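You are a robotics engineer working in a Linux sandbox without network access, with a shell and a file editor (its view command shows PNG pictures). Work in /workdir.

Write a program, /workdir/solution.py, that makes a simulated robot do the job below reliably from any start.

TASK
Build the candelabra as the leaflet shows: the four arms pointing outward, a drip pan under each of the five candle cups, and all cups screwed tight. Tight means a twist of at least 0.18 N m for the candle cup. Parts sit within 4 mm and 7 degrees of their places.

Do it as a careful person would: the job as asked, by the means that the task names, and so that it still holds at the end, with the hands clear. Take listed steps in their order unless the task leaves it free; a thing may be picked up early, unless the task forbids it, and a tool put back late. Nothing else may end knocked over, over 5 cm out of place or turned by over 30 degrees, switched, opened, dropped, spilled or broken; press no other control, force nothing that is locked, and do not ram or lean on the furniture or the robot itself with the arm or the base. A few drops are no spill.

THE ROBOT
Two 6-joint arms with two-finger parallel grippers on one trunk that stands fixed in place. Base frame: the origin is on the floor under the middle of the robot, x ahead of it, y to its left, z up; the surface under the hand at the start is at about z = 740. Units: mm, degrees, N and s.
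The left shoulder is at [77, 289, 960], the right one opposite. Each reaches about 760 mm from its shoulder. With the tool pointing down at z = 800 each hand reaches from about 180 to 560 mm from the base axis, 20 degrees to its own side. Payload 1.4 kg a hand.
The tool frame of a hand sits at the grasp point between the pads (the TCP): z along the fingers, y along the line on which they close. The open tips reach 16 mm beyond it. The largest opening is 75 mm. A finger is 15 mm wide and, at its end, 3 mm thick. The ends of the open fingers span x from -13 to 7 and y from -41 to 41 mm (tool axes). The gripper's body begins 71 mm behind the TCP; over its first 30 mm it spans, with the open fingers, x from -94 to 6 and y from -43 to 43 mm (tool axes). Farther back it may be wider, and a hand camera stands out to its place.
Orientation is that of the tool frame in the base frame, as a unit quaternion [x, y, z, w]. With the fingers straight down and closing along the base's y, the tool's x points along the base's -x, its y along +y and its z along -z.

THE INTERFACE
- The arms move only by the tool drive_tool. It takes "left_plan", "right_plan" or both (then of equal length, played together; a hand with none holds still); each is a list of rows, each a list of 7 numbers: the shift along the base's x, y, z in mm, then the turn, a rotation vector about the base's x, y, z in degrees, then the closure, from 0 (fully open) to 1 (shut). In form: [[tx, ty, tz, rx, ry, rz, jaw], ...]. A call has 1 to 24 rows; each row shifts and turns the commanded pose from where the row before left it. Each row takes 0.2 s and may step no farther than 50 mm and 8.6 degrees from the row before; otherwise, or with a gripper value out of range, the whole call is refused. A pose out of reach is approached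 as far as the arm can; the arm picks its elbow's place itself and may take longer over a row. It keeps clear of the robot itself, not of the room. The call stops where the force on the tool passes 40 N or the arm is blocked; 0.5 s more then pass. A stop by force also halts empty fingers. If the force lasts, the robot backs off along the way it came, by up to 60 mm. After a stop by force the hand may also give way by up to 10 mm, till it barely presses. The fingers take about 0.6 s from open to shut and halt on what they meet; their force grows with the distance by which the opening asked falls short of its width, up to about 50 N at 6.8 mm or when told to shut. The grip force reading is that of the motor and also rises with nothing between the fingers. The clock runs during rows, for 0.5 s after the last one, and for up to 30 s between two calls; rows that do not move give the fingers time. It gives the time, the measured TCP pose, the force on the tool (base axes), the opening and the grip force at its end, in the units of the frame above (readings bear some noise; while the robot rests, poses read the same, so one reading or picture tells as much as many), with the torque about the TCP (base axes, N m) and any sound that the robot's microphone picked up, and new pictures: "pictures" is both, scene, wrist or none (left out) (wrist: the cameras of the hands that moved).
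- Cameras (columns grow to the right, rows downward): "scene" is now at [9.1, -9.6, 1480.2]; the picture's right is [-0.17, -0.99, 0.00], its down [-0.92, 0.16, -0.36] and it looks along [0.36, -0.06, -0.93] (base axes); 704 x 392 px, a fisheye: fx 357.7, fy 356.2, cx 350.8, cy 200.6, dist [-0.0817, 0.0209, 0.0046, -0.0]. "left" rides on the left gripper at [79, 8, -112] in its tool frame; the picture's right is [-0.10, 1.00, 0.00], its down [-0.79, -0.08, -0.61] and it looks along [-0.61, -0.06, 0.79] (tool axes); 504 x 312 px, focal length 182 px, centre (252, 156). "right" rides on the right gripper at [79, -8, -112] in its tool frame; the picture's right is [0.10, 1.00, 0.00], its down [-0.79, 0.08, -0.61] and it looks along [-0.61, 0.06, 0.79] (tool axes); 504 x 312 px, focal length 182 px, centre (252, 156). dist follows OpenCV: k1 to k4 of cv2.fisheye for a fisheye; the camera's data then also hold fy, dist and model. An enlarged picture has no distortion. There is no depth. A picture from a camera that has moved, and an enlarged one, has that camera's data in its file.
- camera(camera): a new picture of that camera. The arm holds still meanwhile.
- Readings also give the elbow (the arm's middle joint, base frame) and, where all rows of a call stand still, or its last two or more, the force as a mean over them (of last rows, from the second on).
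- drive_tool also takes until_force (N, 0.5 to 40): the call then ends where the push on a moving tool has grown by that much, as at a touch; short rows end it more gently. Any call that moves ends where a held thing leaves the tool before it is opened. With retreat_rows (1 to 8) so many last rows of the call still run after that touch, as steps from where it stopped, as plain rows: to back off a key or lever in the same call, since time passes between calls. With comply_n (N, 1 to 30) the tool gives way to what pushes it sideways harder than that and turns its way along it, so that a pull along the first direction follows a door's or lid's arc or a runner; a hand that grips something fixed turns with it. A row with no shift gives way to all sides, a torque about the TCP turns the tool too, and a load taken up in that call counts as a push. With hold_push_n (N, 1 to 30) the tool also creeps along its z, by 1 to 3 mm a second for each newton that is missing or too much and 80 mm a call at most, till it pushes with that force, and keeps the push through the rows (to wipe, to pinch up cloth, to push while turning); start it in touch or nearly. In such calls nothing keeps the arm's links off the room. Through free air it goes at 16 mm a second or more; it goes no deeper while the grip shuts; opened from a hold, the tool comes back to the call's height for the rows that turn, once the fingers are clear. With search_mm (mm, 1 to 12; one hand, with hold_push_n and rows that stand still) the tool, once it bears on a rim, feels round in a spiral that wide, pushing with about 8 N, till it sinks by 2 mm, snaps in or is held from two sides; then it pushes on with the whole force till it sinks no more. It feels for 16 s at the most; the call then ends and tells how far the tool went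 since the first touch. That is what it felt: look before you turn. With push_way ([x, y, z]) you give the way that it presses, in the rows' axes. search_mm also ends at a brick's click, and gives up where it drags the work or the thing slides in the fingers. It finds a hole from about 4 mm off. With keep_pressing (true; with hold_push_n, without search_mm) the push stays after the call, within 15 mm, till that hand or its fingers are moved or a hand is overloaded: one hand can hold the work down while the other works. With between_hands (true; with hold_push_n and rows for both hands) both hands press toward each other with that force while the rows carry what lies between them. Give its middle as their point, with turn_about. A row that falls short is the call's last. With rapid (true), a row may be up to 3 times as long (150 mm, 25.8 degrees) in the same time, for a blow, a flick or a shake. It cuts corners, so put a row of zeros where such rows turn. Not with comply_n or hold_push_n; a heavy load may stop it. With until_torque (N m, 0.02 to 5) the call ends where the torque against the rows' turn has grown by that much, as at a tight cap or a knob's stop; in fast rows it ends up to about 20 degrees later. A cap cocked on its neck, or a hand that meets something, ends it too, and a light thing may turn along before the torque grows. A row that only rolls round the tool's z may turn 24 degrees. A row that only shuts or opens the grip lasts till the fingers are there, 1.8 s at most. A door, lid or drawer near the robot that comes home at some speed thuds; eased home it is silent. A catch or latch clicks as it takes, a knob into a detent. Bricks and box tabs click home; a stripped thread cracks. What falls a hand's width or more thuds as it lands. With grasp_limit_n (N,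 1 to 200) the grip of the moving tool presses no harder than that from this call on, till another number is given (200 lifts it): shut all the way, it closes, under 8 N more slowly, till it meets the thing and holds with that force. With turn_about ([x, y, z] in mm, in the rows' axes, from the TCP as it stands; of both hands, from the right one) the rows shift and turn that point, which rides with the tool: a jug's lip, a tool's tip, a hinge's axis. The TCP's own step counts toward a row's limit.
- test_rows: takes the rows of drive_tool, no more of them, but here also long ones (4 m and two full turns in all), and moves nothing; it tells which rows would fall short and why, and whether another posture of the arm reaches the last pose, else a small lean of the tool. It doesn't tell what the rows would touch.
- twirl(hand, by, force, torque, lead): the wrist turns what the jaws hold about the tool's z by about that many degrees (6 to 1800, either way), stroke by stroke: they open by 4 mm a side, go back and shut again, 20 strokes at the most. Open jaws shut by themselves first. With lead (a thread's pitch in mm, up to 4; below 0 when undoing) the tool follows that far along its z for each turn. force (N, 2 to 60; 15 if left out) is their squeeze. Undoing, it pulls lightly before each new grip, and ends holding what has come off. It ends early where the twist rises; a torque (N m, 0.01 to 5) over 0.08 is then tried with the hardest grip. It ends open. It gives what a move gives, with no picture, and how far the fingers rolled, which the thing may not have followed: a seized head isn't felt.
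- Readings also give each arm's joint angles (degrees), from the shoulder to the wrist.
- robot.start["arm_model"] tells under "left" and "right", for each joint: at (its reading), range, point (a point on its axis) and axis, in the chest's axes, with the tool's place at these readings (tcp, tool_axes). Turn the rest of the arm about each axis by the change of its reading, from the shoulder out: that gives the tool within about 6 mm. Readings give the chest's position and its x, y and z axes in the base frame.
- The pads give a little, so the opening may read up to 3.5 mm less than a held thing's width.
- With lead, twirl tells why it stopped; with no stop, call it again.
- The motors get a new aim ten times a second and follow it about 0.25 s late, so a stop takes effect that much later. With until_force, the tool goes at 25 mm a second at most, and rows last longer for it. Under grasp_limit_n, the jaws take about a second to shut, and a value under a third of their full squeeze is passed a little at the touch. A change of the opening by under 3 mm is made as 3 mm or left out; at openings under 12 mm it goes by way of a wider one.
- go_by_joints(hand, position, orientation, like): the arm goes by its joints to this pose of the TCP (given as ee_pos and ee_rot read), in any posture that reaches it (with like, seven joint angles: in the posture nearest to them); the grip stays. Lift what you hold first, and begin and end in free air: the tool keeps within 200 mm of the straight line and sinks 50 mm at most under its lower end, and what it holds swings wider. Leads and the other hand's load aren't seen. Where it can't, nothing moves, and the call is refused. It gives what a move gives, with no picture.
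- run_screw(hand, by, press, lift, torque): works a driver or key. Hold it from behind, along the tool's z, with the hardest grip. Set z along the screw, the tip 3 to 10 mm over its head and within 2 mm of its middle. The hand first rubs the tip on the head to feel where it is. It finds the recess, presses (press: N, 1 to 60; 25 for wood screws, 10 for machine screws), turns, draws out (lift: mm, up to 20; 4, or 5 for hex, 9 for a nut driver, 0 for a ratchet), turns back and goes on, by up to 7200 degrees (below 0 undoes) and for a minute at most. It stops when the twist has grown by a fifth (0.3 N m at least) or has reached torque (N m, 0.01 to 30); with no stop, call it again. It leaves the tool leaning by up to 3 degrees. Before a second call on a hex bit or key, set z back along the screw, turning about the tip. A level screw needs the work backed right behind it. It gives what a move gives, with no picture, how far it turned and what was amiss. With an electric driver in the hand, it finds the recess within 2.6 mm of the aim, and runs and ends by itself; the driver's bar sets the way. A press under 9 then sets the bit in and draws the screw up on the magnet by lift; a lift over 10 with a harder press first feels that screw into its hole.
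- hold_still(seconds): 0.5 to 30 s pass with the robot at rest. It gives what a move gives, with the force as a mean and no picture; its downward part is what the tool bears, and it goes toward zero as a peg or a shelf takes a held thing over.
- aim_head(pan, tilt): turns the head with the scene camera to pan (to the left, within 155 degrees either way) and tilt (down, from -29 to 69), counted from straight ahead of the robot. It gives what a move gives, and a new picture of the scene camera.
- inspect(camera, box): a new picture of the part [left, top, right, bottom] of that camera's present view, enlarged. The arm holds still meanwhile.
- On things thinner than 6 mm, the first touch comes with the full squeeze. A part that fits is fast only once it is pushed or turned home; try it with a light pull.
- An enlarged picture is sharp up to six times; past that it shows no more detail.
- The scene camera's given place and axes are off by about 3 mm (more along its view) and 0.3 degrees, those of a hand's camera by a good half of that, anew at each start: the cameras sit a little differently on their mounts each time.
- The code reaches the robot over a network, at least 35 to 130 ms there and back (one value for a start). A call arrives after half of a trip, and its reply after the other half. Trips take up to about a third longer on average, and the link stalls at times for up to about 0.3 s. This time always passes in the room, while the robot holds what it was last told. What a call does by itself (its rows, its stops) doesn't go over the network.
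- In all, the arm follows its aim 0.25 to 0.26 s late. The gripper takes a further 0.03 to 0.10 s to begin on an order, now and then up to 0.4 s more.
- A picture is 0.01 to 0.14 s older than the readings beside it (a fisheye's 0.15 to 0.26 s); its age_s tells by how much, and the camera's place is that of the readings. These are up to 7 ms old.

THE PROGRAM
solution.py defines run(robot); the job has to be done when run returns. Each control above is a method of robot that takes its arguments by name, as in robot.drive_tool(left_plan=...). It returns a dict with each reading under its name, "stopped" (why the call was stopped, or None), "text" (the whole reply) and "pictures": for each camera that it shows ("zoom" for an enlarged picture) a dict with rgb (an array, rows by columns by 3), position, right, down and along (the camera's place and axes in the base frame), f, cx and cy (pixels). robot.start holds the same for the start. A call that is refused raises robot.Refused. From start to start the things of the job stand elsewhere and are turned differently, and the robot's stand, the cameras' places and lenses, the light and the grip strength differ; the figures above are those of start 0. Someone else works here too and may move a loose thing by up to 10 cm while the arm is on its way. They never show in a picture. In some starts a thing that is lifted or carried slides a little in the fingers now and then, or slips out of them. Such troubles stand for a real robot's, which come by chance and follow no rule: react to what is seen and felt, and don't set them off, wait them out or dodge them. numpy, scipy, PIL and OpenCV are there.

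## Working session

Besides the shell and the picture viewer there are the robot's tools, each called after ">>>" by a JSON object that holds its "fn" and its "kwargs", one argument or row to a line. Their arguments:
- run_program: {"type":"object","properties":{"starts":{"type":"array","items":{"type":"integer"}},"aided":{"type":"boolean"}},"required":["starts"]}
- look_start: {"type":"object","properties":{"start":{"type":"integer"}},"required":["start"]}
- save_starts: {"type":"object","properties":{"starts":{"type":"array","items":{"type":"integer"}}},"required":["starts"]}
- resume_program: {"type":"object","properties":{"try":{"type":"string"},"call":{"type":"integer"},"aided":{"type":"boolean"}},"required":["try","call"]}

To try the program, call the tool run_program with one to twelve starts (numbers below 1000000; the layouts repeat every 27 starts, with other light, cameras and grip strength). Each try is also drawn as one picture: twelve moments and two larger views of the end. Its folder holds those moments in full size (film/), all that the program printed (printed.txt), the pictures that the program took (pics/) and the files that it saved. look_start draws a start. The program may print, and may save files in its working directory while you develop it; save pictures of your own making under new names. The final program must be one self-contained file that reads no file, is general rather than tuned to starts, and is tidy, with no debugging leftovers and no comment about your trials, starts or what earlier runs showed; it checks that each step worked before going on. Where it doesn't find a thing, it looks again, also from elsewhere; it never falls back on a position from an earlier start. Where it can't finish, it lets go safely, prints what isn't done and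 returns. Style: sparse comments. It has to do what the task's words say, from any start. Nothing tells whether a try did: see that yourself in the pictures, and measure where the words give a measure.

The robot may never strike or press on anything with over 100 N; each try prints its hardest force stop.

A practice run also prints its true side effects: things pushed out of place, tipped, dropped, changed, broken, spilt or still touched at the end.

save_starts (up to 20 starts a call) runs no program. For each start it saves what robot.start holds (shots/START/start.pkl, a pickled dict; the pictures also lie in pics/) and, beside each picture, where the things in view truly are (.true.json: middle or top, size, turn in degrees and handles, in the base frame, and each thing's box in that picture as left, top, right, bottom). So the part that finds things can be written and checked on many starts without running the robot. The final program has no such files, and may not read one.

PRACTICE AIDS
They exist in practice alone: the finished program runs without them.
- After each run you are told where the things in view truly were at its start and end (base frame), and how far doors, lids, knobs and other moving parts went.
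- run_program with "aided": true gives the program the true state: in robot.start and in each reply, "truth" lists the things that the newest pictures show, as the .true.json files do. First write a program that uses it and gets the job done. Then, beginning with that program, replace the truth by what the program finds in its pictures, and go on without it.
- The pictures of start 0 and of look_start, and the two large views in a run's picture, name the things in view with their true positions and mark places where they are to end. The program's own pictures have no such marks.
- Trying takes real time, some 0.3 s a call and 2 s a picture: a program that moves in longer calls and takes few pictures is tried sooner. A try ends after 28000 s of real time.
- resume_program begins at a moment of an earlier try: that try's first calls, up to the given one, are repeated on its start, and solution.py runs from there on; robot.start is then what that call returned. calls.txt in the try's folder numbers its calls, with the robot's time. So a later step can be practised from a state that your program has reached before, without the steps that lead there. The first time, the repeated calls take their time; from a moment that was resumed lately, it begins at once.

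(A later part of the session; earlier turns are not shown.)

```bash
cd /workdir/dev; cat head.py kin.py shapes.py parts.py world.py
```

```text
import itertools
from collections import namedtuple
from contextlib import contextmanager

import cv2
import numpy as np
from scipy import ndimage
from scipy.linalg import block_diag
from scipy.optimize import linear_sum_assignment
from scipy.spatial import ConvexHull, cKDTree
from scipy.spatial.transform import Rotation as Rot

UP = np.array([0.0, 0.0, 1.0])
JOINTS = [0, 1, 3, 4, 5, 6]


def rot(v):
    """Rotation matrix of a rotation vector in radians."""
    a = float(np.sqrt(v[0] * v[0] + v[1] * v[1] + v[2] * v[2]))
    if a < 1e-12:
        return np.eye(3)
    x, y, z = v[0] / a, v[1] / a, v[2] / a
    k = np.array([[0, -z, y], [z, 0, -x], [-y, x, 0]])
    return np.eye(3) + np.sin(a) * k + (1 - np.cos(a)) * k @ k


def rotvec(m):
    return Rot.from_matrix(m).as_rotvec()


def rz(deg):
    return rot([0, 0, np.radians(deg)])


def ry(deg):
    return rot([0, np.radians(deg), 0])


def pose(r, p):
    t = np.eye(4)
    t[:3, :3] = r
    t[:3, 3] = p
    return t


def inv(t):
    return pose(t[:3, :3].T, -t[:3, :3].T @ t[:3, 3])


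def tool_rot(heading, lean):
    """Fingers down, leaning forward by lean, with the hand camera behind them along heading."""
    return rz(heading) @ ry(180 - lean)


def bearing(v):
    return np.degrees(np.arctan2(v[..., 1], v[..., 0]))


def wrapped(deg):
    return (deg + 180) % 360 - 180


class Chain:
    """An arm: a yaw joint, three pitch joints, a side joint and a roll joint."""

    def __init__(self, model, chest):
        self.at = np.array(model["at"])[JOINTS]
        self.range = np.array(model["range"])[JOINTS]
        self.point = np.array(model["point"])[JOINTS] + chest
        axis = np.array(model["axis"])[JOINTS]
        self.axis = axis / np.linalg.norm(axis, axis=1, keepdims=True)
        u, _, vt = np.linalg.svd(np.array(model["tool_axes"]).T)
        self.tool = pose(u @ vt, np.array(model["tcp"]) + chest)
        wrist = self.point[5] + self.axis[5] * (self.axis[5] @ (self.point[4] - self.point[5]))
        self.wrist = (wrist - self.tool[:3, 3]) @ self.tool[:3, :3]
        out = np.cross(self.axis[1], UP)
        self.links = np.diff((np.vstack([self.point[:4], wrist]) @ (out + 1j * UP)))
        self.sense = np.sign([self.axis[0, 2], 1, 1, 1, np.cross(self.axis[4], self.tool[:3, 2]) @ self.axis[1],
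                              self.axis[5] @ self.tool[:3, 2]])
        self.zero = self.angles(self.tool[None])[0]
        self.wall = 1000.0

    def forward(self, q):
        r, p = np.eye(3), np.zeros(3)
        points, axes = [], []
        for a, c, d in zip(self.axis, self.point, np.radians(q - self.at)):
            points.append(r @ c + p)
            axes.append(r @ a)
            s = rot(a * d)
            p = p + r @ (c - s @ c)
            r = r @ s
        return pose(r, p) @ self.tool, np.array(points), np.array(axes)

    def angles(self, goals):
        wrist = goals[:, :3, 3] + goals[:, :3, :3] @ self.wrist - self.point[0]
        yaw = np.arctan2(wrist[:, 1], wrist[:, 0])
        out = np.stack([np.cos(yaw), np.sin(yaw), 0 * yaw], 1)
        side, z = np.cross(UP, out), goals[:, :3, 2]
        plane = out + 1j * UP
        way = (z * plane).sum(1)
        reach = (wrist * plane).sum(1) - self.links[0] - abs(self.links[3]) * way / (abs(way) + 1e-9)
        a, b, c = abs(self.links[1]), abs(self.links[2]), abs(reach)
        with np.errstate(invalid="ignore"):
            upper = np.angle(reach) + np.arccos((a * a + c * c - b * b) / (2 * a * c))
            bend = np.pi - np.arccos((a * a + b * b - c * c) / (2 * a * b))
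        hinge = np.cross(side, z)
        roll = np.arctan2((hinge * goals[:, :3, 1]).sum(1), -(hinge * goals[:, :3, 0]).sum(1))
        return np.degrees(np.stack([yaw, -upper, bend, upper - bend - np.angle(way), np.arcsin((z * side).sum(1)), roll], 1))

    def solve(self, goals):
        """The joint angles for tool poses, whatever the joints' ranges; NaN where too far away."""
        middle = self.range.mean(1)
        q = middle + wrapped(self.at + self.sense * (self.angles(goals.reshape(-1, 4, 4)) - self.zero) - middle)
        return q.reshape(*goals.shape[:-2], 6)

    def limb(self, q):
        """Where the shoulder, the elbow and the wrist are."""
        yaw, upper, bend = np.moveaxis(np.radians(self.zero + self.sense * (q - self.at))[..., :3], -1, 0)
        steps = [self.links[0] + 0 * yaw, abs(self.links[1]) * np.exp(-1j * upper), abs(self.links[2]) * np.exp(-1j * (upper + bend))]
        plane = np.cumsum(steps, 0)
        return self.point[0] + np.stack([plane.real * np.cos(yaw), plane.real * np.sin(yaw), plane.imag], -1)

    def room(self, q):
        """How many degrees are left to the tightest joint, or till the elbow nears a wall at its side."""
        low, high = self.range[:, 0] + [0, 0, 20, 0, 12, 0], self.range[:, 1] - [0, 0, 12, 0, 12, 0]
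        aside = self.limb(q)[1, ..., 1] * np.sign(self.point[0, 1])
        return np.nan_to_num(np.minimum(np.minimum(q - low, high - q).min(-1), (self.wall - 45 - aside) / 3), nan=-99)


def lathe(profile, x=0.0, sides=48):
    a = np.arange(sides) * 2 * np.pi / sides
    r, z = np.array(profile, float).T[:, :, None]
    return np.stack([x + r * np.cos(a), r * np.sin(a), z + 0 * a], -1)


def prism(levels, x=0.0, y=0.0):
    """Rectangular rings, each given as (half length, half width, z)."""
    corners = [(1, 1), (-1, 1), (-1, -1), (1, -1)]
    return np.array([[(x + i * a, y + j * b, z) for i, j in corners] for a, b, z in levels], float)


def block(a, b, z0, z1, x=0.0):
    return prism([(0, 0, z0), (a, b, z0), (a, b, z1), (0, 0, z1)], x)


def pocket(a, b, z, depth, x, y):
    return prism([(a + 0.2, b + 0.2, z), (a, b, z), (a, b, z - depth)], x, y)


def tube(path, radius, sides=16):
    p = np.array([(x, 0, z) for x, z in path], float)
    t = np.gradient(p, axis=0)
    side = np.cross([0, 1, 0], t / np.linalg.norm(t, axis=1, keepdims=True))
    a = (np.arange(sides) * 2 * np.pi / sides)[None, :, None]
    return p[:, None] + radius * (np.cos(a) * side[:, None] + np.sin(a) * np.array([0, 1, 0]))


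def mesh_edges(rings, crease):
    """Samples along a swept mesh's edges: place, direction, both face normals, sharpness, length."""
    after = np.roll(rings, -1, 1)
    normal = np.cross(after[1:] - rings[:-1], rings[1:] - after[:-1])
    normal /= np.linalg.norm(normal, axis=2, keepdims=True) + 1e-12
    a = np.vstack([rings[1:-1].reshape(-1, 3), rings[:-1].reshape(-1, 3)])
    b = np.vstack([after[1:-1].reshape(-1, 3), rings[1:].reshape(-1, 3)])
    n0 = np.vstack([normal[:-1].reshape(-1, 3), np.roll(normal, 1, 1).reshape(-1, 3)])
    n1 = np.vstack([normal[1:].reshape(-1, 3), normal.reshape(-1, 3)])
    length = np.linalg.norm(b - a, axis=1)
    count = np.where(length > 0.3, np.maximum(1, np.round(length / 2)), 0).astype(int)
    i = np.repeat(np.arange(len(a)), count)
    t = (np.arange(len(i)) - np.repeat(np.cumsum(count) - count, count) + 0.5) / count[i]
    sharp = (n0 * n1).sum(1) < np.cos(np.radians(crease))
    return a[i] + t[:, None] * (b - a)[i], (b - a)[i] / length[i, None], n0[i], n1[i], sharp[i], length[i] / count[i]


class Shape:
    """A part's surface, with a map of its inside: by radius and height, or as half its thickness."""

    CELL = 0.25

    def __init__(self, meshes, profile=None, crease=48):
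        self.meshes, self.round = meshes, profile is not None
        parts = [mesh_edges(m, crease) for m in meshes]
        self.p, self.d, self.n0, self.n1, self.sharp, self.length = map(np.concatenate, zip(*parts))
        corners = np.vstack([m.reshape(-1, 3) for m in meshes])
        self.low, self.high = corners.min(0), corners.max(0)
        self.middle = (self.low + self.high) / 2
        self.radius = np.linalg.norm(corners - self.middle, axis=1).max()
        self.cloud = self.p[np.unique(np.round(self.p / 4), axis=0, return_index=True)[1]]
        self.origin = self.low[[0, 2]] - 1
        self.half = np.zeros(((self.high - self.low)[[0, 2]] / self.CELL + 9).astype(int), np.float32)
        if self.round:
            self.paint(np.array(profile), np.inf)
        else:
            for m in meshes:
                quads = np.stack([m[:-1], m[1:], np.roll(m[1:], 1, 1), np.roll(m[:-1], 1, 1)], 2)
                for q in quads.reshape(-1, 4, 3):
                    self.paint(q[:, [0, 2]], np.abs(q[:, 1]).mean() - 0.6)
        self.half = ndimage.minimum_filter(self.half, 5)

    def paint(self, outline, value):
        mask = np.zeros(self.half.shape, np.uint8)
        cv2.fillPoly(mask, [np.round((outline - self.origin) / self.CELL).astype(np.int32)[:, ::-1]], 1)
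        self.half[(mask > 0) & (self.half < value)] = value

    def contains(self, p):
        across = np.hypot(p[..., 0], p[..., 1]) if self.round else p[..., 0]
        i = np.clip(((across - self.origin[0]) / self.CELL + 0.5).astype(int), 0, self.half.shape[0] - 1)
        k = np.clip(((p[..., 2] - self.origin[1]) / self.CELL + 0.5).astype(int), 0, self.half.shape[1] - 1)
        return np.abs(p[..., 1]) < self.half[i, k]

    def hides(self, p, eye):
        """Which of the points cannot be seen from the eye, all in the part's own axes."""
        ray = eye - p
        ray /= np.linalg.norm(ray, axis=1, keepdims=True)
        with np.errstate(divide="ignore", invalid="ignore"):
            a, b = (self.low - p) / ray, (self.high - p) / ray
        near, far = np.maximum(np.fmin(a, b).max(1), 0), np.fmax(a, b).min(1)
        hidden = far > near
        if hidden.any():
            steps = np.linspace(0, 1, int(np.clip((far - near)[hidden].max() / 1.2, 4, 70)))
            t = near[hidden, None] + (far - near)[hidden, None] * steps
            hidden[hidden] = self.contains(p[hidden, None] + t[..., None] * ray[hidden, None]).any(1)
        return hidden


def turned(profile, extra=(), crease=48):
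    inside = profile if profile[0][0] else [(-2, profile[0][1]), *profile, (-2, profile[-1][1])]
    return Shape([lathe(profile), *extra], inside, crease)


PROFILES = {
    "foot": [(0, 0), (57.9, 0), (57.9, 4.5), (54.5, 7.4), (46.4, 14), (30, 18), (16.3, 23.4), (10.6, 28.1), (13, 29.1),
             (13.9, 34), (2.82, 34), (2.82, 178.6), (1.95, 180), (0, 180)],
    "stem": [(4.5, 0), (12, 0), (12, 3), (8.4, 5.5), (14, 13.4), (15.2, 17.1), (14.6, 21), (13.6, 26.5), (8.5, 36.3),
             (8.8, 38), (10.9, 41.9), (11, 45), (3.3, 45), (3.3, 1.2), (4.5, 0)],
    "bead": [(4, 0), (10, 0), (16.2, 3.3), (17.5, 5.3), (17.5, 12.7), (16.2, 14.7), (10, 18), (3.3, 18), (3.3, 0.9), (4, 0)],
    "hub": [(3.3, 0), (22.7, 0), (22.9, 2.5), (23.15, 4.3), (23.15, 21.7), (22.9, 23.5), (22.7, 26), (3.3, 26), (3.3, 0)],
    "neck": [(4.5, 0), (19.5, 0), (19.5, 2.9), (9.5, 7.6), (9.2, 10.6), (11.1, 16.5), (10.7, 19), (7.1, 28.5), (9, 33),
             (9, 36), (3.3, 36), (3.3, 1), (4.5, 0)],
    "pan": [(4.5, 0), (13.5, 0), (22.9, 4), (24, 12.7), (22.1, 12.7), (20.7, 4.7), (3.4, 4.7), (3.4, 0.8), (4.5, 0)],
    "cup": [(0, 11), (3.2, 11), (3.2, 1.2), (4.1, 0), (9, 0), (9, 2.7), (8, 5.6), (12.9, 13.3), (13, 28.2), (14.3, 30.7),
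            (14.5, 33), (10.7, 33), (10.1, 15.4), (0, 15.4)],
}
SOCKET, STUD = 14.4, 62.3
FINIAL = [(0, 0), (2.9, 0), (4.1, 4), (2.1, 9.1), (3, 16.8), (7.9, 25.9), (8, 33.8), (7, 36.4), (8.5, 40), (2.86, 40),
          (2.86, 50.5), (2, 52), (0, 52)]
SCROLL = [(9, 28), (16.9, 27.4), (22.4, 23.2), (29.4, 15.7), (39.2, 13.7), (47.6, 14.4), (57, 22.8)]
CURL = [(18.4, 27.8), (26.2, 32.2), (33.5, 30.7), (37.2, 27), (36, 22.5), (33.2, 21.5)]
# Sections of a finger in tool axes: z, front x, back x, inner and outer y from the pad.
FINGER = np.array([(-66, 6.3, -93, 4.2, 26), (-51, 6.3, -82, 4.2, 23), (-39, 6.3, -59.3, 3.5, 18.4), (-24, 6.6, -44.4, 2.4, 11.3),
                   (-9, 6.2, -25.7, 0.5, 6.8), (7, 6.2, -12.1, 0, 4.2), (14.4, 6, -4.5, 0, 2.8), (16, 5, -3, 0, 2.5)])


def finger(side):
    rings = np.array([[(a, side * o, z), (b, side * o, z), (b, side * i, z), (a, side * i, z)] for z, a, b, i, o in FINGER[2:-1]])
    shape = Shape([np.concatenate([rings, rings[-1:].mean(1, keepdims=True).repeat(4, 1)])[:, ::side]], crease=60)
    shape.half[:] = 0
    return shape


def make_shapes():
    extra = {"bead": [lathe([(10.02, 17.9), (10, 18), (9, 18)])],
             "hub": [pocket(4.22, 4.22, 26, 3, SOCKET * i, SOCKET * j) for i, j in ((1, 0), (0, 1), (-1, 0), (0, -1))]}
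    shapes = {kind: turned(profile, extra.get(kind, ())) for kind, profile in PROFILES.items()}
    peg = prism([(0, 0, 0), (2.9, 2.9, 0), (4, 4, 1.5), (4, 4, 24), (0, 0, 24)])
    shapes["arm"] = Shape([lathe(FINIAL, STUD, 32), peg, block(6.3, 4, 24, 31.4, 2.5), tube(SCROLL, 3.6), tube(CURL, 1.8, 12)])
    shapes["rack"] = Shape([block(50, 80, 0, 18), *(pocket(37.5, 4.5, 18, 3, 0, y) for y in (-60, -20, 20, 60))])
    shapes["rack"].cloud = np.vstack([shapes["rack"].cloud, np.mgrid[-48:49:4, -78:79:4, 18:19].reshape(3, -1).T])
    return shapes


SHAPES = make_shapes()


TABLE = 740.0


def lever(r, origin, pivot):
    """Takes a shift and turn given in the axes r about the origin to base axes about the pivot."""
    h = np.zeros((6, 6))
    h[:3, :3] = h[3:, 3:] = r
    h[:3, 3:] = np.cross(r.T, pivot - origin).T
    return h


class Belief:
    """One Gaussian over the errors in the poses of all hands, cameras and things."""

    def __init__(self):
        self.cov, self.bodies = np.zeros((0, 0)), []

    def add(self, body, cov):
        self.bodies.append(body)
        self.cov = block_diag(self.cov, cov)
        return slice(len(self.cov) - len(cov), len(self.cov))

    def fade(self, slot, keep, noise):
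        self.cov[slot] *= keep
        self.cov[:, slot] *= keep
        self.cov[slot, slot] += noise

    def update(self, h, info, evidence):
        """Takes in a measurement of h @ errors, given in information form."""
        gain = self.cov @ h.T @ np.linalg.inv(np.eye(6) + info @ h @ self.cov @ h.T)
        self.cov -= gain @ info @ h @ self.cov
        self.cov = (self.cov + self.cov.T) / 2
        change = gain @ evidence
        for body in self.bodies:
            body.correct(change[body.slot])


class Body:
    """Something with an uncertain pose relative to its parent, or to the base."""

    def __init__(self, belief, parent, local, cov, middle=(0, 0, 0)):
        self.belief, self.parent, self.local, self.middle = belief, parent, local, np.array(middle, float)
        self.slot = belief.add(self, cov)

    @property
    def pose(self):
        return self.parent.pose @ self.local if self.parent else self.local

    @property
    def centre(self):
        return apply(self.pose, self.middle)

    def put(self, parent, local, cov):
        self.parent, self.local = parent, local
        self.belief.fade(self.slot, 0, cov)

    def loosen(self, cov):
        self.belief.fade(self.slot, 1, cov)

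    def twist(self, pivot):
        h = self.parent.twist(pivot) if self.parent else np.zeros((6, len(self.belief.cov)))
        h[:, self.slot] += lever(self.parent.pose[:3, :3] if self.parent else np.eye(3), self.centre, pivot)
        return h

    def correct(self, x):
        self.local = shifted(x, apply(self.local, self.middle)) @ self.local


class Thing(Body):
    def __init__(self, belief, kind, local, cov):
        self.kind, self.shape, self.built = kind, SHAPES[kind], False
        super().__init__(belief, None, local, cov, self.shape.middle)

    @property
    def cloud(self):
        return apply(self.pose, self.shape.cloud)

    def hides(self, points, eye):
        back = inv(self.pose)
        return self.shape.hides(apply(back, points), apply(back, eye))

    def sit(self, parent, local):
        """Takes it to sit there on its parent, with the play that its kind has."""
        play = spread([0.2, 0.2, 0.4], [1.5, 1.5, 2.5]) if self.kind == "arm" else spread([0.35, 0.35, 0.5], [0.8, 0.8, 1.5])
        h = lever(local[:3, :3], apply(local, 12 * UP), apply(local, self.middle))
        self.put(parent, local, h @ play @ h.T)


class Camera(Body):
    def __init__(self, robot, belief, name, parent, local, cov):
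        super().__init__(belief, parent, local, cov)
        self.robot, self.name, self.lens = robot, name, robot.start["pictures"][name]
        self.size = np.array(self.lens["rgb"].shape[1::-1])
        self.frame = self.size[[0, 0]] if name == "scene" else self.size

    def pixels(self, p):
        x, lens = apply(inv(self.pose), p), self.lens
        if lens.get("model") != "fisheye":
            return x[:, :2] / np.maximum(x[:, 2:], 1) * lens["f"] + [lens["cx"], lens["cy"]]
        r = np.hypot(x[:, :1], x[:, 1:2]) + 1e-9
        a = np.arctan2(r, x[:, 2:])
        a = a * np.polyval([*lens["dist"][::-1], 1], a * a)
        return x[:, :2] / r * a * [lens["f"], lens["fy"]] + [lens["cx"], lens["cy"]]

    def enlarge(self, low, high):
        picture = self.robot.inspect(camera=self.name, box=np.round(np.r_[low, high]).astype(int).tolist())["pictures"]["zoom"]
        if self.name == "scene":
            self.parent.local = camera_pose(picture)
        return picture

    def view(self, points, margin):
        """An enlarged picture of the points with a margin in mm."""
        u = np.clip(self.pixels(points), 0, self.size)
        margin *= self.lens["f"] / np.linalg.norm(points.mean(0) - self.pose[:3, 3])
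        least = self.frame[1] / 12
        aspect = self.frame / self.frame[1]
        half = np.minimum(aspect * max(((np.ptp(u, axis=0) / 2 + margin) / aspect).max(), least), self.size / 2)
        middle = np.clip((u.min(0) + u.max(0)) / 2, half, self.size - half)
        picture = self.enlarge(middle - half, middle + half)
        return View(picture["rgb"], self, picture["f"], picture["cx"], picture["cy"])

    def panorama(self, points, zoom):
        """One large picture of the points, pieced together from enlarged ones."""
        u, tile, f = np.clip(self.pixels(points), 0, self.size), self.frame / zoom, self.lens["f"] * zoom * 0.95
        low = np.minimum(u.min(0), self.size - tile)
        high = np.maximum(u.max(0) - tile, low)
        corners = [np.linspace(a, b, int(np.ceil((b - a) / (0.9 * t))) + 1) for a, b, t in zip(low, high, tile)]
        tiles = [self.enlarge(c, c + tile) for c in map(np.array, itertools.product(*corners))]
        origins = [-np.array([t["cx"], t["cy"]]) * f / t["f"] for t in tiles]
        first = np.min(origins, 0)
        size = np.max([o + self.frame * f / t["f"] for o, t in zip(origins, tiles)], 0) - first
        canvas = np.zeros((int(size[1]), int(size[0]), 3), np.uint8)
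        for origin, t in zip(origins, tiles):
            k = f / t["f"]
            warp = np.c_[k * np.eye(2), origin - first + (k - 1) / 2]
            layer = cv2.warpAffine(np.maximum(t["rgb"], 1), warp, canvas.shape[1::-1], flags=cv2.INTER_NEAREST)
            old, new = canvas[::4, ::4].reshape(-1, 3), layer[::4, ::4].reshape(-1, 3)
            shared = (np.minimum(old, new).min(1) > 8) & (np.maximum(old, new).max(1) < 180)
            gain = old[shared].mean(0) / new[shared].mean(0) if shared.sum() > 50 else np.ones(3)
            cv2.warpAffine(cv2.transform(t["rgb"], np.diag(gain)), warp, canvas.shape[1::-1], canvas, borderMode=cv2.BORDER_TRANSPARENT)
        return View(canvas, self, f, *-first)
```

```bash
cd /workdir/dev; cat hand.py plans.py
```

```text
OPEN = 75.0
# With less bend in its elbow than this, an arm sways for a while after a move.
SWAYING = 44.0


def hull_planes(corners, count=12):
    planes = np.unique(np.round(ConvexHull(corners).equations, 4), axis=0)
    return planes[np.arange(count) % len(planes)]


def hand_pieces():
    """Convex pieces of the hand in tool axes: their corners, and the finger that each rides on."""
    pieces = []
    for side in (1, -1):
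        for pair in ((0, 1), (1, 3), (3, 4), (4, 7)):
            pieces.append(([(x, side * y, z) for z, a, b, i, o in FINGER[list(pair)] for x in (a, b) for y in (i, o)], side))
    for x, y, z in [((-94, 6), 44, (-66, -92)), ((-94, -14), 31, (-92, -115)), ((-76, -13), 31, (-115, -200)),
                    ((-15, 79), 10, (-116, -136)), ((63, 95), 24, (-95, -130)), ((-100, 10), 50, (-200, -300))]:
        pieces.append((list(itertools.product(x, (-y, y), z)), 0))
    return np.array([p for p, _ in pieces], float), np.array([side for _, side in pieces])


CORNERS, RIDES = hand_pieces()
PLANES = np.array([hull_planes(c) for c in CORNERS])


def hand_planes(narrow, wide):
    """The pieces' faces, with the fingers swept between two openings."""
    planes = PLANES.copy()
    slide = planes[..., 1] * RIDES[:, None] / 2
    planes[..., 3] -= np.maximum(slide * narrow, slide * wide)
    return planes


def hand_gaps(points, narrow, wide):
    """Roughly how far points in tool axes are from the hand, with more allowed for away from the tips."""
    planes = hand_planes(narrow, wide)
    return (planes[..., :3] @ points.T + planes[..., 3:]).max(1).min(0) + 0.03 * np.minimum(points[:, 2], 0)


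def hand_gap(at, points, narrow, wide, most=8):
    points = apply(inv(at), points)
    near = (np.abs(points - [-2, 0, -142]) < np.array([104, max(56, wide / 2 + 28), 160]) + most).all(1)
    return hand_gaps(points[near], narrow, wide).min(initial=most)


def hand_shell():
    """Points round the open hand, where the other one must not come."""
    grid = np.mgrid[-160:160:18, -126:127:18, -300:70:18].reshape(3, -1).T
    return grid[np.abs(hand_gaps(grid, 0, OPEN) - 22) < 14]


SHELL = hand_shell()


def hand_corners(at, width):
    return apply(at, (CORNERS + RIDES[:, None, None] * [0, width / 2, 0]).reshape(-1, 3))


def crossed(planes, points, eye, margin):
    """Which rays from the points to the eye pass through one of the convex pieces."""
    a = planes[..., :3] @ points.T + planes[..., 3:] - margin
    b = (planes[..., :3] @ eye + planes[..., 3] - margin)[..., None]
    t = a / np.where(a == b, 1e-9, a - b)
    enter = np.where(a > 0, np.where(b > 0, 2, t), 0).max(1)
    leave = np.where((a <= 0) & (b > 0), t, 1).min(1)
    return (enter < leave).any(0)


def row_between(a, b):
    return np.r_[b[:3, 3] - a[:3, 3], np.degrees(rotvec(b[:3, :3] @ a[:3, :3].T))]


def gap_between(a, b):
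    return np.linalg.norm(row_between(a, b).reshape(2, 3), axis=1)


def moved(t, shift):
    t = t.copy()
    t[..., :3, 3] += shift
    return t


def raised(t, dz):
    return moved(t, dz * UP)


class Hand(Body):
    """An arm whose true pose is its reading plus joint offsets, sag and a passing rest."""

    REST = spread(1.2, 0.35)
    JITTER = spread(0.3, 0.12)

    def __init__(self, robot, belief, side):
        self.robot, self.side, self.sign = robot, side, 1 if side == "left" else -1
        self.chain = Chain(robot.start["arm_model"][side], np.array(robot.start["chest position"]))
        self.error, self.strain, self.opening = np.zeros(21), np.zeros(3), OPEN
        self.held, self.grasped, self.pinch, self.found = None, 0, None, None
        self.belief, self.parent, self.middle = belief, None, np.zeros(3)
        self.goal, self.spurned = np.eye(4), []
        self.slot = belief.add(self, block_diag(np.eye(6) * 1.8 ** 2, np.eye(6), np.eye(3) * 9, self.REST))
        self.rest = slice(self.slot.stop - 6, self.slot.stop)
        self.take(robot.start)
        self.tare()
        self.home = pose(tool_rot(18 * self.sign, 45), [240, 352 * self.sign, TABLE + 410])
        mount = inv(self.read) @ camera_pose(robot.start["pictures"][side])
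        self.camera = Camera(robot, belief, side, self, mount, spread([1.9, 1.2, 2.1], 0.2))

    def take(self, reply):
        side = self.side
        self.read = pose(Rot.from_quat(reply[side + "_ee_rot"]).as_matrix(), reply[side + "_ee_pos"])
        self.q = np.array(reply[side + "_joint angles"])[JOINTS]
        self.width = reply[side + "_gripper_width"]
        self.force, self.torque = np.array(reply[side + "_ft_force"]), np.array(reply[side + "_torque"])
        self.basis = self.error_basis(self.q)
        self.correct(0)

    def error_basis(self, q):
        t, points, axes = self.chain.forward(q)
        jac = np.radians(np.vstack([np.cross(axes, t[:3, 3] - points).T, axes.T]))
        load = np.cross(axes, apply(t, np.array([-35, 0, -110])) - points)[:, 2] / 300
        return np.hstack([jac, jac * load, np.eye(6)[:, :3], np.eye(6)])

    def correct(self, x):
        self.error = self.error + x
        self.local = shifted(self.basis @ self.error, self.read[:3, 3]) @ self.read
        self.offsets = self.error[:6]

    def twist(self, pivot):
        h = np.zeros((6, len(self.belief.cov)))
        h[:, self.slot] = lever(np.eye(3), self.local[:3, 3], pivot) @ self.basis
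        return h

    def reading_for(self, goal):
        q, x = self.joints_for(goal), self.basis @ self.error
        for _ in range(4):
            x = x if np.isnan(q).any() else self.error_basis(q) @ self.error
            reading = pose(rot(-x[3:]) @ goal[:3, :3], goal[:3, 3] - x[:3])
            q = self.chain.solve(reading)
        return reading

    def joints_for(self, goals):
        """Nearly the joint readings that put the hand at the goals."""
        return self.chain.solve(goals) - self.offsets

    def reaches(self, goal):
        return self.chain.room(self.chain.solve(self.reading_for(goal))) > -4

    def bulk(self, at):
        """Points round the hand at a pose and round its arm."""
        joints = self.chain.limb(self.joints_for(at))
        line = np.linspace(joints[:2], joints[1:], 8).reshape(-1, 1, 3)
        return np.vstack([apply(at, SHELL), *(line + 75 * np.vstack([np.eye(3), -np.eye(3)]))])

    def lifted(self, t, height, inward=0, aside=np.zeros(3)):
        """Joints for the way from a pose aside and up to a height, drawn in toward the shoulder as far as it takes."""
        way, toward = [], (self.chain.point[0] - t[:3, 3]) * [1, 1, 0]
        for z in [t[2, 3] + 5] * bool(aside.any()) + list(np.arange(height, t[2, 3] + 5, -45)[::-1]):
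            shares = inward * (z == height) + np.arange(0, 0.4, 0.03)
            q = self.joints_for(np.array([moved(t, aside + share * toward + (z - t[2, 3]) * UP) for share in shares]))
            q = q[self.chain.room(q) > 3]
            way += [*q[q[:, 2] > SWAYING + 3], *q][:1]
        return way

    def covers(self, points, eye, own):
        back = inv(self.pose)
        planes = hand_planes(self.width, self.width)
        return crossed(planes[:9] if own else planes, apply(back, points), apply(back, eye), 0.6 if own else 3)

    def note(self, reply):
        before = self.read
        self.take(reply)
        mm, deg = gap_between(before, self.read)
        keep = np.exp(-(mm / 200) ** 2 - (deg / 45) ** 2)
        self.correct(np.r_[np.zeros(15), self.error[15:] * (keep - 1)])
        self.belief.fade(self.rest, keep, (1 - keep ** 2) * self.REST + min(1, mm / 10 + deg / 2) * self.JITTER)
        return reply

    def play(self, rows, **options):
        """Plays rows, each with an opening if it has seven numbers; tells whether they were cut short."""
        for i in range(0, len(rows), 24):
            plan, before = [], self.read[:3, 3]
            for row in rows[i:i + 24]:
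                self.opening = row[6] if len(row) > 6 else self.opening
                plan.append([*map(float, row[:6]), float(np.clip(1 - self.opening / OPEN, 0, 1))])
            reply = self.note(self.robot.drive_tool(**{self.side + "_plan": plan}, **options))
            if reply["stopped"] or "out of reach" in reply["text"]:
                self.strain = self.slack = np.zeros(3)
                return True
            if self.q[2] < SWAYING and i + 24 >= len(rows):
                self.note(self.robot.hold_still(seconds=1 + (SWAYING - self.q[2]) / 8))
            self.strain = self.strain + np.sum(plan, 0)[:3] + before - self.read[:3, 3]
        return False

    def follow(self, readings, mm, deg, opening=None, **options):
        """Steps from the present reading through the given ones, so a steady sag is made up for."""
        rows, stops = [], np.array([self.read, *readings])
        elbow = np.nan_to_num(self.chain.solve(stops)[:, 2], nan=15)
        bends = np.abs(np.diff(np.minimum(elbow, SWAYING + 8)))
        for i, (a, b, bend, *most) in enumerate(zip(stops, readings, bends, mm + 0 * bends, deg + 0 * bends)):
            count = int(np.ceil(max(*gap_between(a, b) / most, bend / 1.5, 0.01)))
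            rows += [np.r_[row_between(a, b) / count, opening if opening and i >= len(readings) // 3 else self.opening]] * count
        return self.play(rows, **options)

    def move(self, *goals, mm=12, deg=4, **options):
        return self.follow([self.reading_for(goal) for goal in goals], mm, deg, **options)

    def settle(self, goal, mm, deg=0.7, point=np.zeros(3)):
        """Corrects the pose till the point, in tool axes, is that near its place."""
        strain = self.strain
        for _ in range(4):
            near = np.linalg.norm((apply(goal, point) - apply(self.pose, point)) * [1, 1, 0.6]) < mm
            if near and gap_between(self.pose, goal)[1] < deg or np.linalg.norm(self.strain - strain) > 5:
                break
            self.move(goal, mm=8)
        return gap_between(self.pose, goal)[0] < mm + 3

    def tare(self):
        self.slack, self.weight = self.strain, self.force[2]

    def bears(self, push):
        """Whether the load has come to rest on something since the tare."""
        lag = self.slack - self.strain
        return lag[2] > 4 + push or lag[2] > 1.5 and (self.force[2] - self.weight > push or np.linalg.norm(lag[:2]) > 3.5)

    def relax(self):
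        """Takes back the part of the command that only pressed."""
        self.move(moved(self.pose, self.slack - self.strain - UP))

    def lower(self, goal, push=3.5, circles=()):
        """Goes down to the goal or till the load rests; there it may rub in circles of these radii to let it sink."""
        if self.pose[2, 3] - goal[2, 3] > 14:
            self.move(raised(goal, 7), mm=5, until_force=push + 6)
            self.slack = self.strain
        circles = list(circles)
        while (left := self.pose[2, 3] - goal[2, 3]) > 0.7:
            # A push bends the arm aside, so each step steers back to the line.
            back = 0.6 * row_between(self.pose, raised(goal, left))
            if not self.bears(push):
                rows = [back - min(1.7, left + 0.3) * np.eye(6)[2]]
            elif circles:
                path = circles.pop(0) * np.minimum(1, 2.5 * np.sin(np.linspace(0, np.pi, 17))) * np.exp(0.8j * np.arange(17))
                rows = [back, *([step.real, step.imag, -0.03, 0, 0, 0] for step in np.diff(path))]
            else:
                return self.relax()
            if self.play(rows):
                break

    def grip(self, opening, **options):
        return self.play([np.r_[np.zeros(6), opening]] * 2, **options)


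X, Y = np.eye(3)[:2]
# Where the pads take a part: x and z on it, how far the tips go past that, its width, the line they close on, and a cost.
GRIPS = {
    "foot": [(0, 112, 13, 5.6, Y, 0), (0, 135, 13, 5.6, Y, 3), (0, 160, 13, 5.6, Y, 8)],
    "stem": [(0, 18, 10, 30.4, Y, 0), (0, 22.5, 10, 45, UP, 4)], "bead": [(0, 11, 7, 35, Y, 0)],
    "hub": [(0, 15, 10, 46.3, Y, 0)], "neck": [(0, 16.5, 7, 22.2, Y, 0)],
    "pan": [(0, 12, 7.5, 48, Y, 0), (0, 6, 7.5, 47.5, Y, 8)], "cup": [(0, 25, 12, 29, Y, 0), (0, 16.5, 12, 33, UP, 8)],
    "arm": [(32, 15, 9, 7.2, Y, 0.5), (26, 18, 11, 7.2, Y, 0), (39, 14, 8, 7.2, Y, 1.5), (21, 23, 12, 7.2, Y, 0),
            (0, 17, 8, 8, X, 9), (44, 14, 8, 7.2, UP, 8), *((STUD, 33, 8, 16, rz(turn)[1], 8) for turn in range(0, 180, 30))],
}
LEANS = {"foot": 38, "stem": 40, "bead": 32, "hub": 22, "arm": 22, "neck": 20, "pan": 15, "cup": 12}
TURNS = np.arange(0, 360, 10)
SPINS = np.array([pose(rz(turn), 0) for turn in TURNS])
ROD, CUP_REST = 180.0, 3.9

# A goal's ways are rows of poses that a part passes through, each beginning with its last.
Goal = namedtuple("Goal", "ways costs")
Choice = namedtuple("Choice", "cost index opening")
Plan = namedtuple("Plan", "cost hand tool width opening index", defaults=[None] * 5)


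def aligned(t, axis):
    """The pose turned the least so that its z lies along the axis."""
    c = np.cross(t[:3, 2], axis)
    size = np.linalg.norm(c) + 1e-9
    return pose(rot(c / size * np.arctan2(size, t[:3, 2] @ axis)) @ t[:3, :3], t[:3, 3])


def swung(t, about, deg):
    return about @ pose(rz(deg), 0) @ inv(about) @ t


def standoff(t, height=62):
    return moved(t, height * (UP - 0.6 * t[..., :3, 2] * [1, 1, 0]))


def approach(tools):
    return np.stack([standoff(tools, height) for height in (0, 20, 40, 62)], -3)


def levelled(shape, r):
    """A part resting at the origin, upright if it nearly is so."""
    t = aligned(pose(r, 0), UP) if r[2, 2] > 0.9 else pose(r, 0)
    return moved(t, -np.r_[apply(t, shape.middle)[:2], apply(t, shape.p)[:, 2].min()])


def grasp_pose(contact, past, across, lean):
    """The tool pose that closes along across, with the contact mid-pad and the tips that far below it."""
    c, s = np.cos(np.radians(lean)), np.sin(np.radians(lean))
    depth = (past - c - 4 * abs(s)) / (c + 0.35 * s)
    x = np.cross(UP, across) / np.linalg.norm(across[:2])
    r = np.array([x, across, np.cross(x, across)]).T @ ry(-lean)
    return pose(r, contact - r @ [1 - 0.35 * depth, 0, 15 - depth]) if depth > 2.5 else None


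def grasps(thing):
    """Ways to take a thing, cheapest first: a cost, tool poses alike but for a turn about its axis, and a width."""
    t, cloud, found = thing.pose, thing.cloud, []
    standing = abs(t[2, 2]) > 0.8
    spins = t @ SPINS @ inv(t) if standing and thing.shape.round else np.eye(4)[None]
    for x, z, past, width, line, cost in GRIPS[thing.kind]:
        contact, lines = apply(t, np.array([x, 0, z])), [t[:3, :3] @ line]
        if thing.shape.round and not standing and line is Y:
            level = np.cross(t[:3, 2], UP) / np.linalg.norm(t[:2, 2])
            lines = [rot(t[:3, 2] * np.radians(roll)) @ level for roll in (0, -11, 11, -22, 22)]
        for across in (line for line in lines if abs(line[2]) < 0.6):
            deepest = (contact[2] - TABLE - 1.8 - abs(across[2]) * (width / 2 + 8)) / np.linalg.norm(across[:2])
            depths = (past, 6.4, 4.5) if standing else {min(depth, deepest) for depth in (past, 6.4)}
            for side, lean, depth in itertools.product((1, -1)[:1 + (len(spins) == 1)], range(-15 if standing else -40, 56, 5), depths):
                tool = grasp_pose(contact, depth, side * across, lean)
                if tool is not None and hand_gap(tool, cloud, width, width) > -1.2:
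                    awkward = abs(lean - LEANS[thing.kind]) / 6 if standing else abs(lean) / 20 + 10 * abs(across[2])
                    found.append((cost + awkward + np.interp(depth, [4.5, 6.4, past], [7, 3, 0]), spins @ tool, width))
    return sorted(found, key=lambda g: g[0])


def clearance(at, points, narrow, wide, most=8):
    """How far the hand would be from the points and the table; only its tips may come close to that."""
    heights = hand_corners(at, wide)[:, 2] - TABLE
    tips, body = heights[:64].min(), heights[64:].min()
    return min(hand_gap(at, points, narrow, wide, most), 3 * tips - 1, tips + 4, body - 6)


def effort(hand, ways, spare=1.0):
    """How awkward the ways, each a row of tool poses, are for the joints; ways that failed count as such."""
    q = hand.joints_for(ways)
    room = hand.chain.room(q).min(1)
    stretch = np.maximum(SWAYING + 10 - q[:, 0, 2], 0) + np.maximum(SWAYING - q[..., 2].min(1), 0)
    costs = 0.6 * np.maximum(14 - room, 0) + stretch / 4 + np.abs(q[:, 0, 5]) / 40
    for t in hand.spurned:
        near = np.linalg.norm(ways[:, 0, :2, 3] - t[:2, 3], axis=1) < 50
        costs += 4 * (near & ((ways[:, 0, :3, :3] * t[:3, :3]).sum((1, 2)) > 2.9))
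    return np.where(room > 4 * spare, costs, np.inf)


def cheapest(hand, ways, costs, points, width, loaded, bound=np.inf, spare=1.0):
    """The way that best leaves room for the joints and the hand, and the opening for it."""
    best = Choice(bound, None, None)
    if np.min(costs) >= bound:
        return best
    costs = costs + effort(hand, ways, spare)
    for i in np.argsort(costs):
        if costs[i] >= best.cost:
            break
        for slack in (16, 10):
            gap = slack / 2
            for at in ways[i]:
                if gap > 1.5 * spare:
                    gap = min(gap, clearance(at, points, width + slack * (not loaded), width + slack))
            if gap > 1.5 * spare and costs[i] + 48 / gap - 6 < best.cost:
                best = Choice(costs[i] + 48 / gap - 6, i, width + slack)
            if gap >= 5:
                break
    return best


class Seat:
    """A part's place on another one; it begins to go on at the height entry."""

    def __init__(self, kind, parent, place, entry):
        self.kind, self.parent, self.place, self.entry = kind, parent, place, entry
        self.rest, self.thing, self.done = CUP_REST * (kind == "cup"), None, False

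    @property
    def pose(self):
        return self.parent.pose @ self.place

    @property
    def mouth(self):
        return apply(self.pose, self.entry * UP)

    def take(self, thing, height):
        """Takes a thing to sit on the seat, that much above its place."""
        local = raised(self.place, height)
        if thing.shape.round:
            local[:3, :3] = aligned(inv(self.parent.pose) @ thing.pose, UP)[:3, :3]
        thing.sit(self.parent, local)
        thing.built, self.thing = True, thing

    def offset(self, thing):
        """How far the thing is beside and above the seat, and its tilt."""
        t = inv(self.pose) @ thing.pose
        return np.linalg.norm(t[:2, 3]), t[2, 3], np.degrees(np.arccos(min(t[2, 2], 1)))

    def goal(self):
        ways, costs = [], []
        for turn in [0] if self.kind == "arm" else TURNS:
            t = self.pose @ pose(rz(turn), 0)
            # A part on the rod may slide the last of its way; a cup gets its first turn.
            for drop in np.arange(0, np.clip(self.entry - 30, 1, 65), 8):
                ways.append([raised(t, h) for h in np.linspace(drop, self.entry + 30, 4)]
                            + [raised(swung(t, t, deg), h) for deg, h in ((-25, 0), (-50, 0), (-50, 36)) if self.kind == "cup"])
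                # The hub's sockets lie best on the diagonals.
                costs.append(drop / 8 + (self.kind == "hub") * abs(bearing(t[:3, 0]) % 90 - 45) / 6)
        return Goal(np.array(ways), np.array(costs))
```

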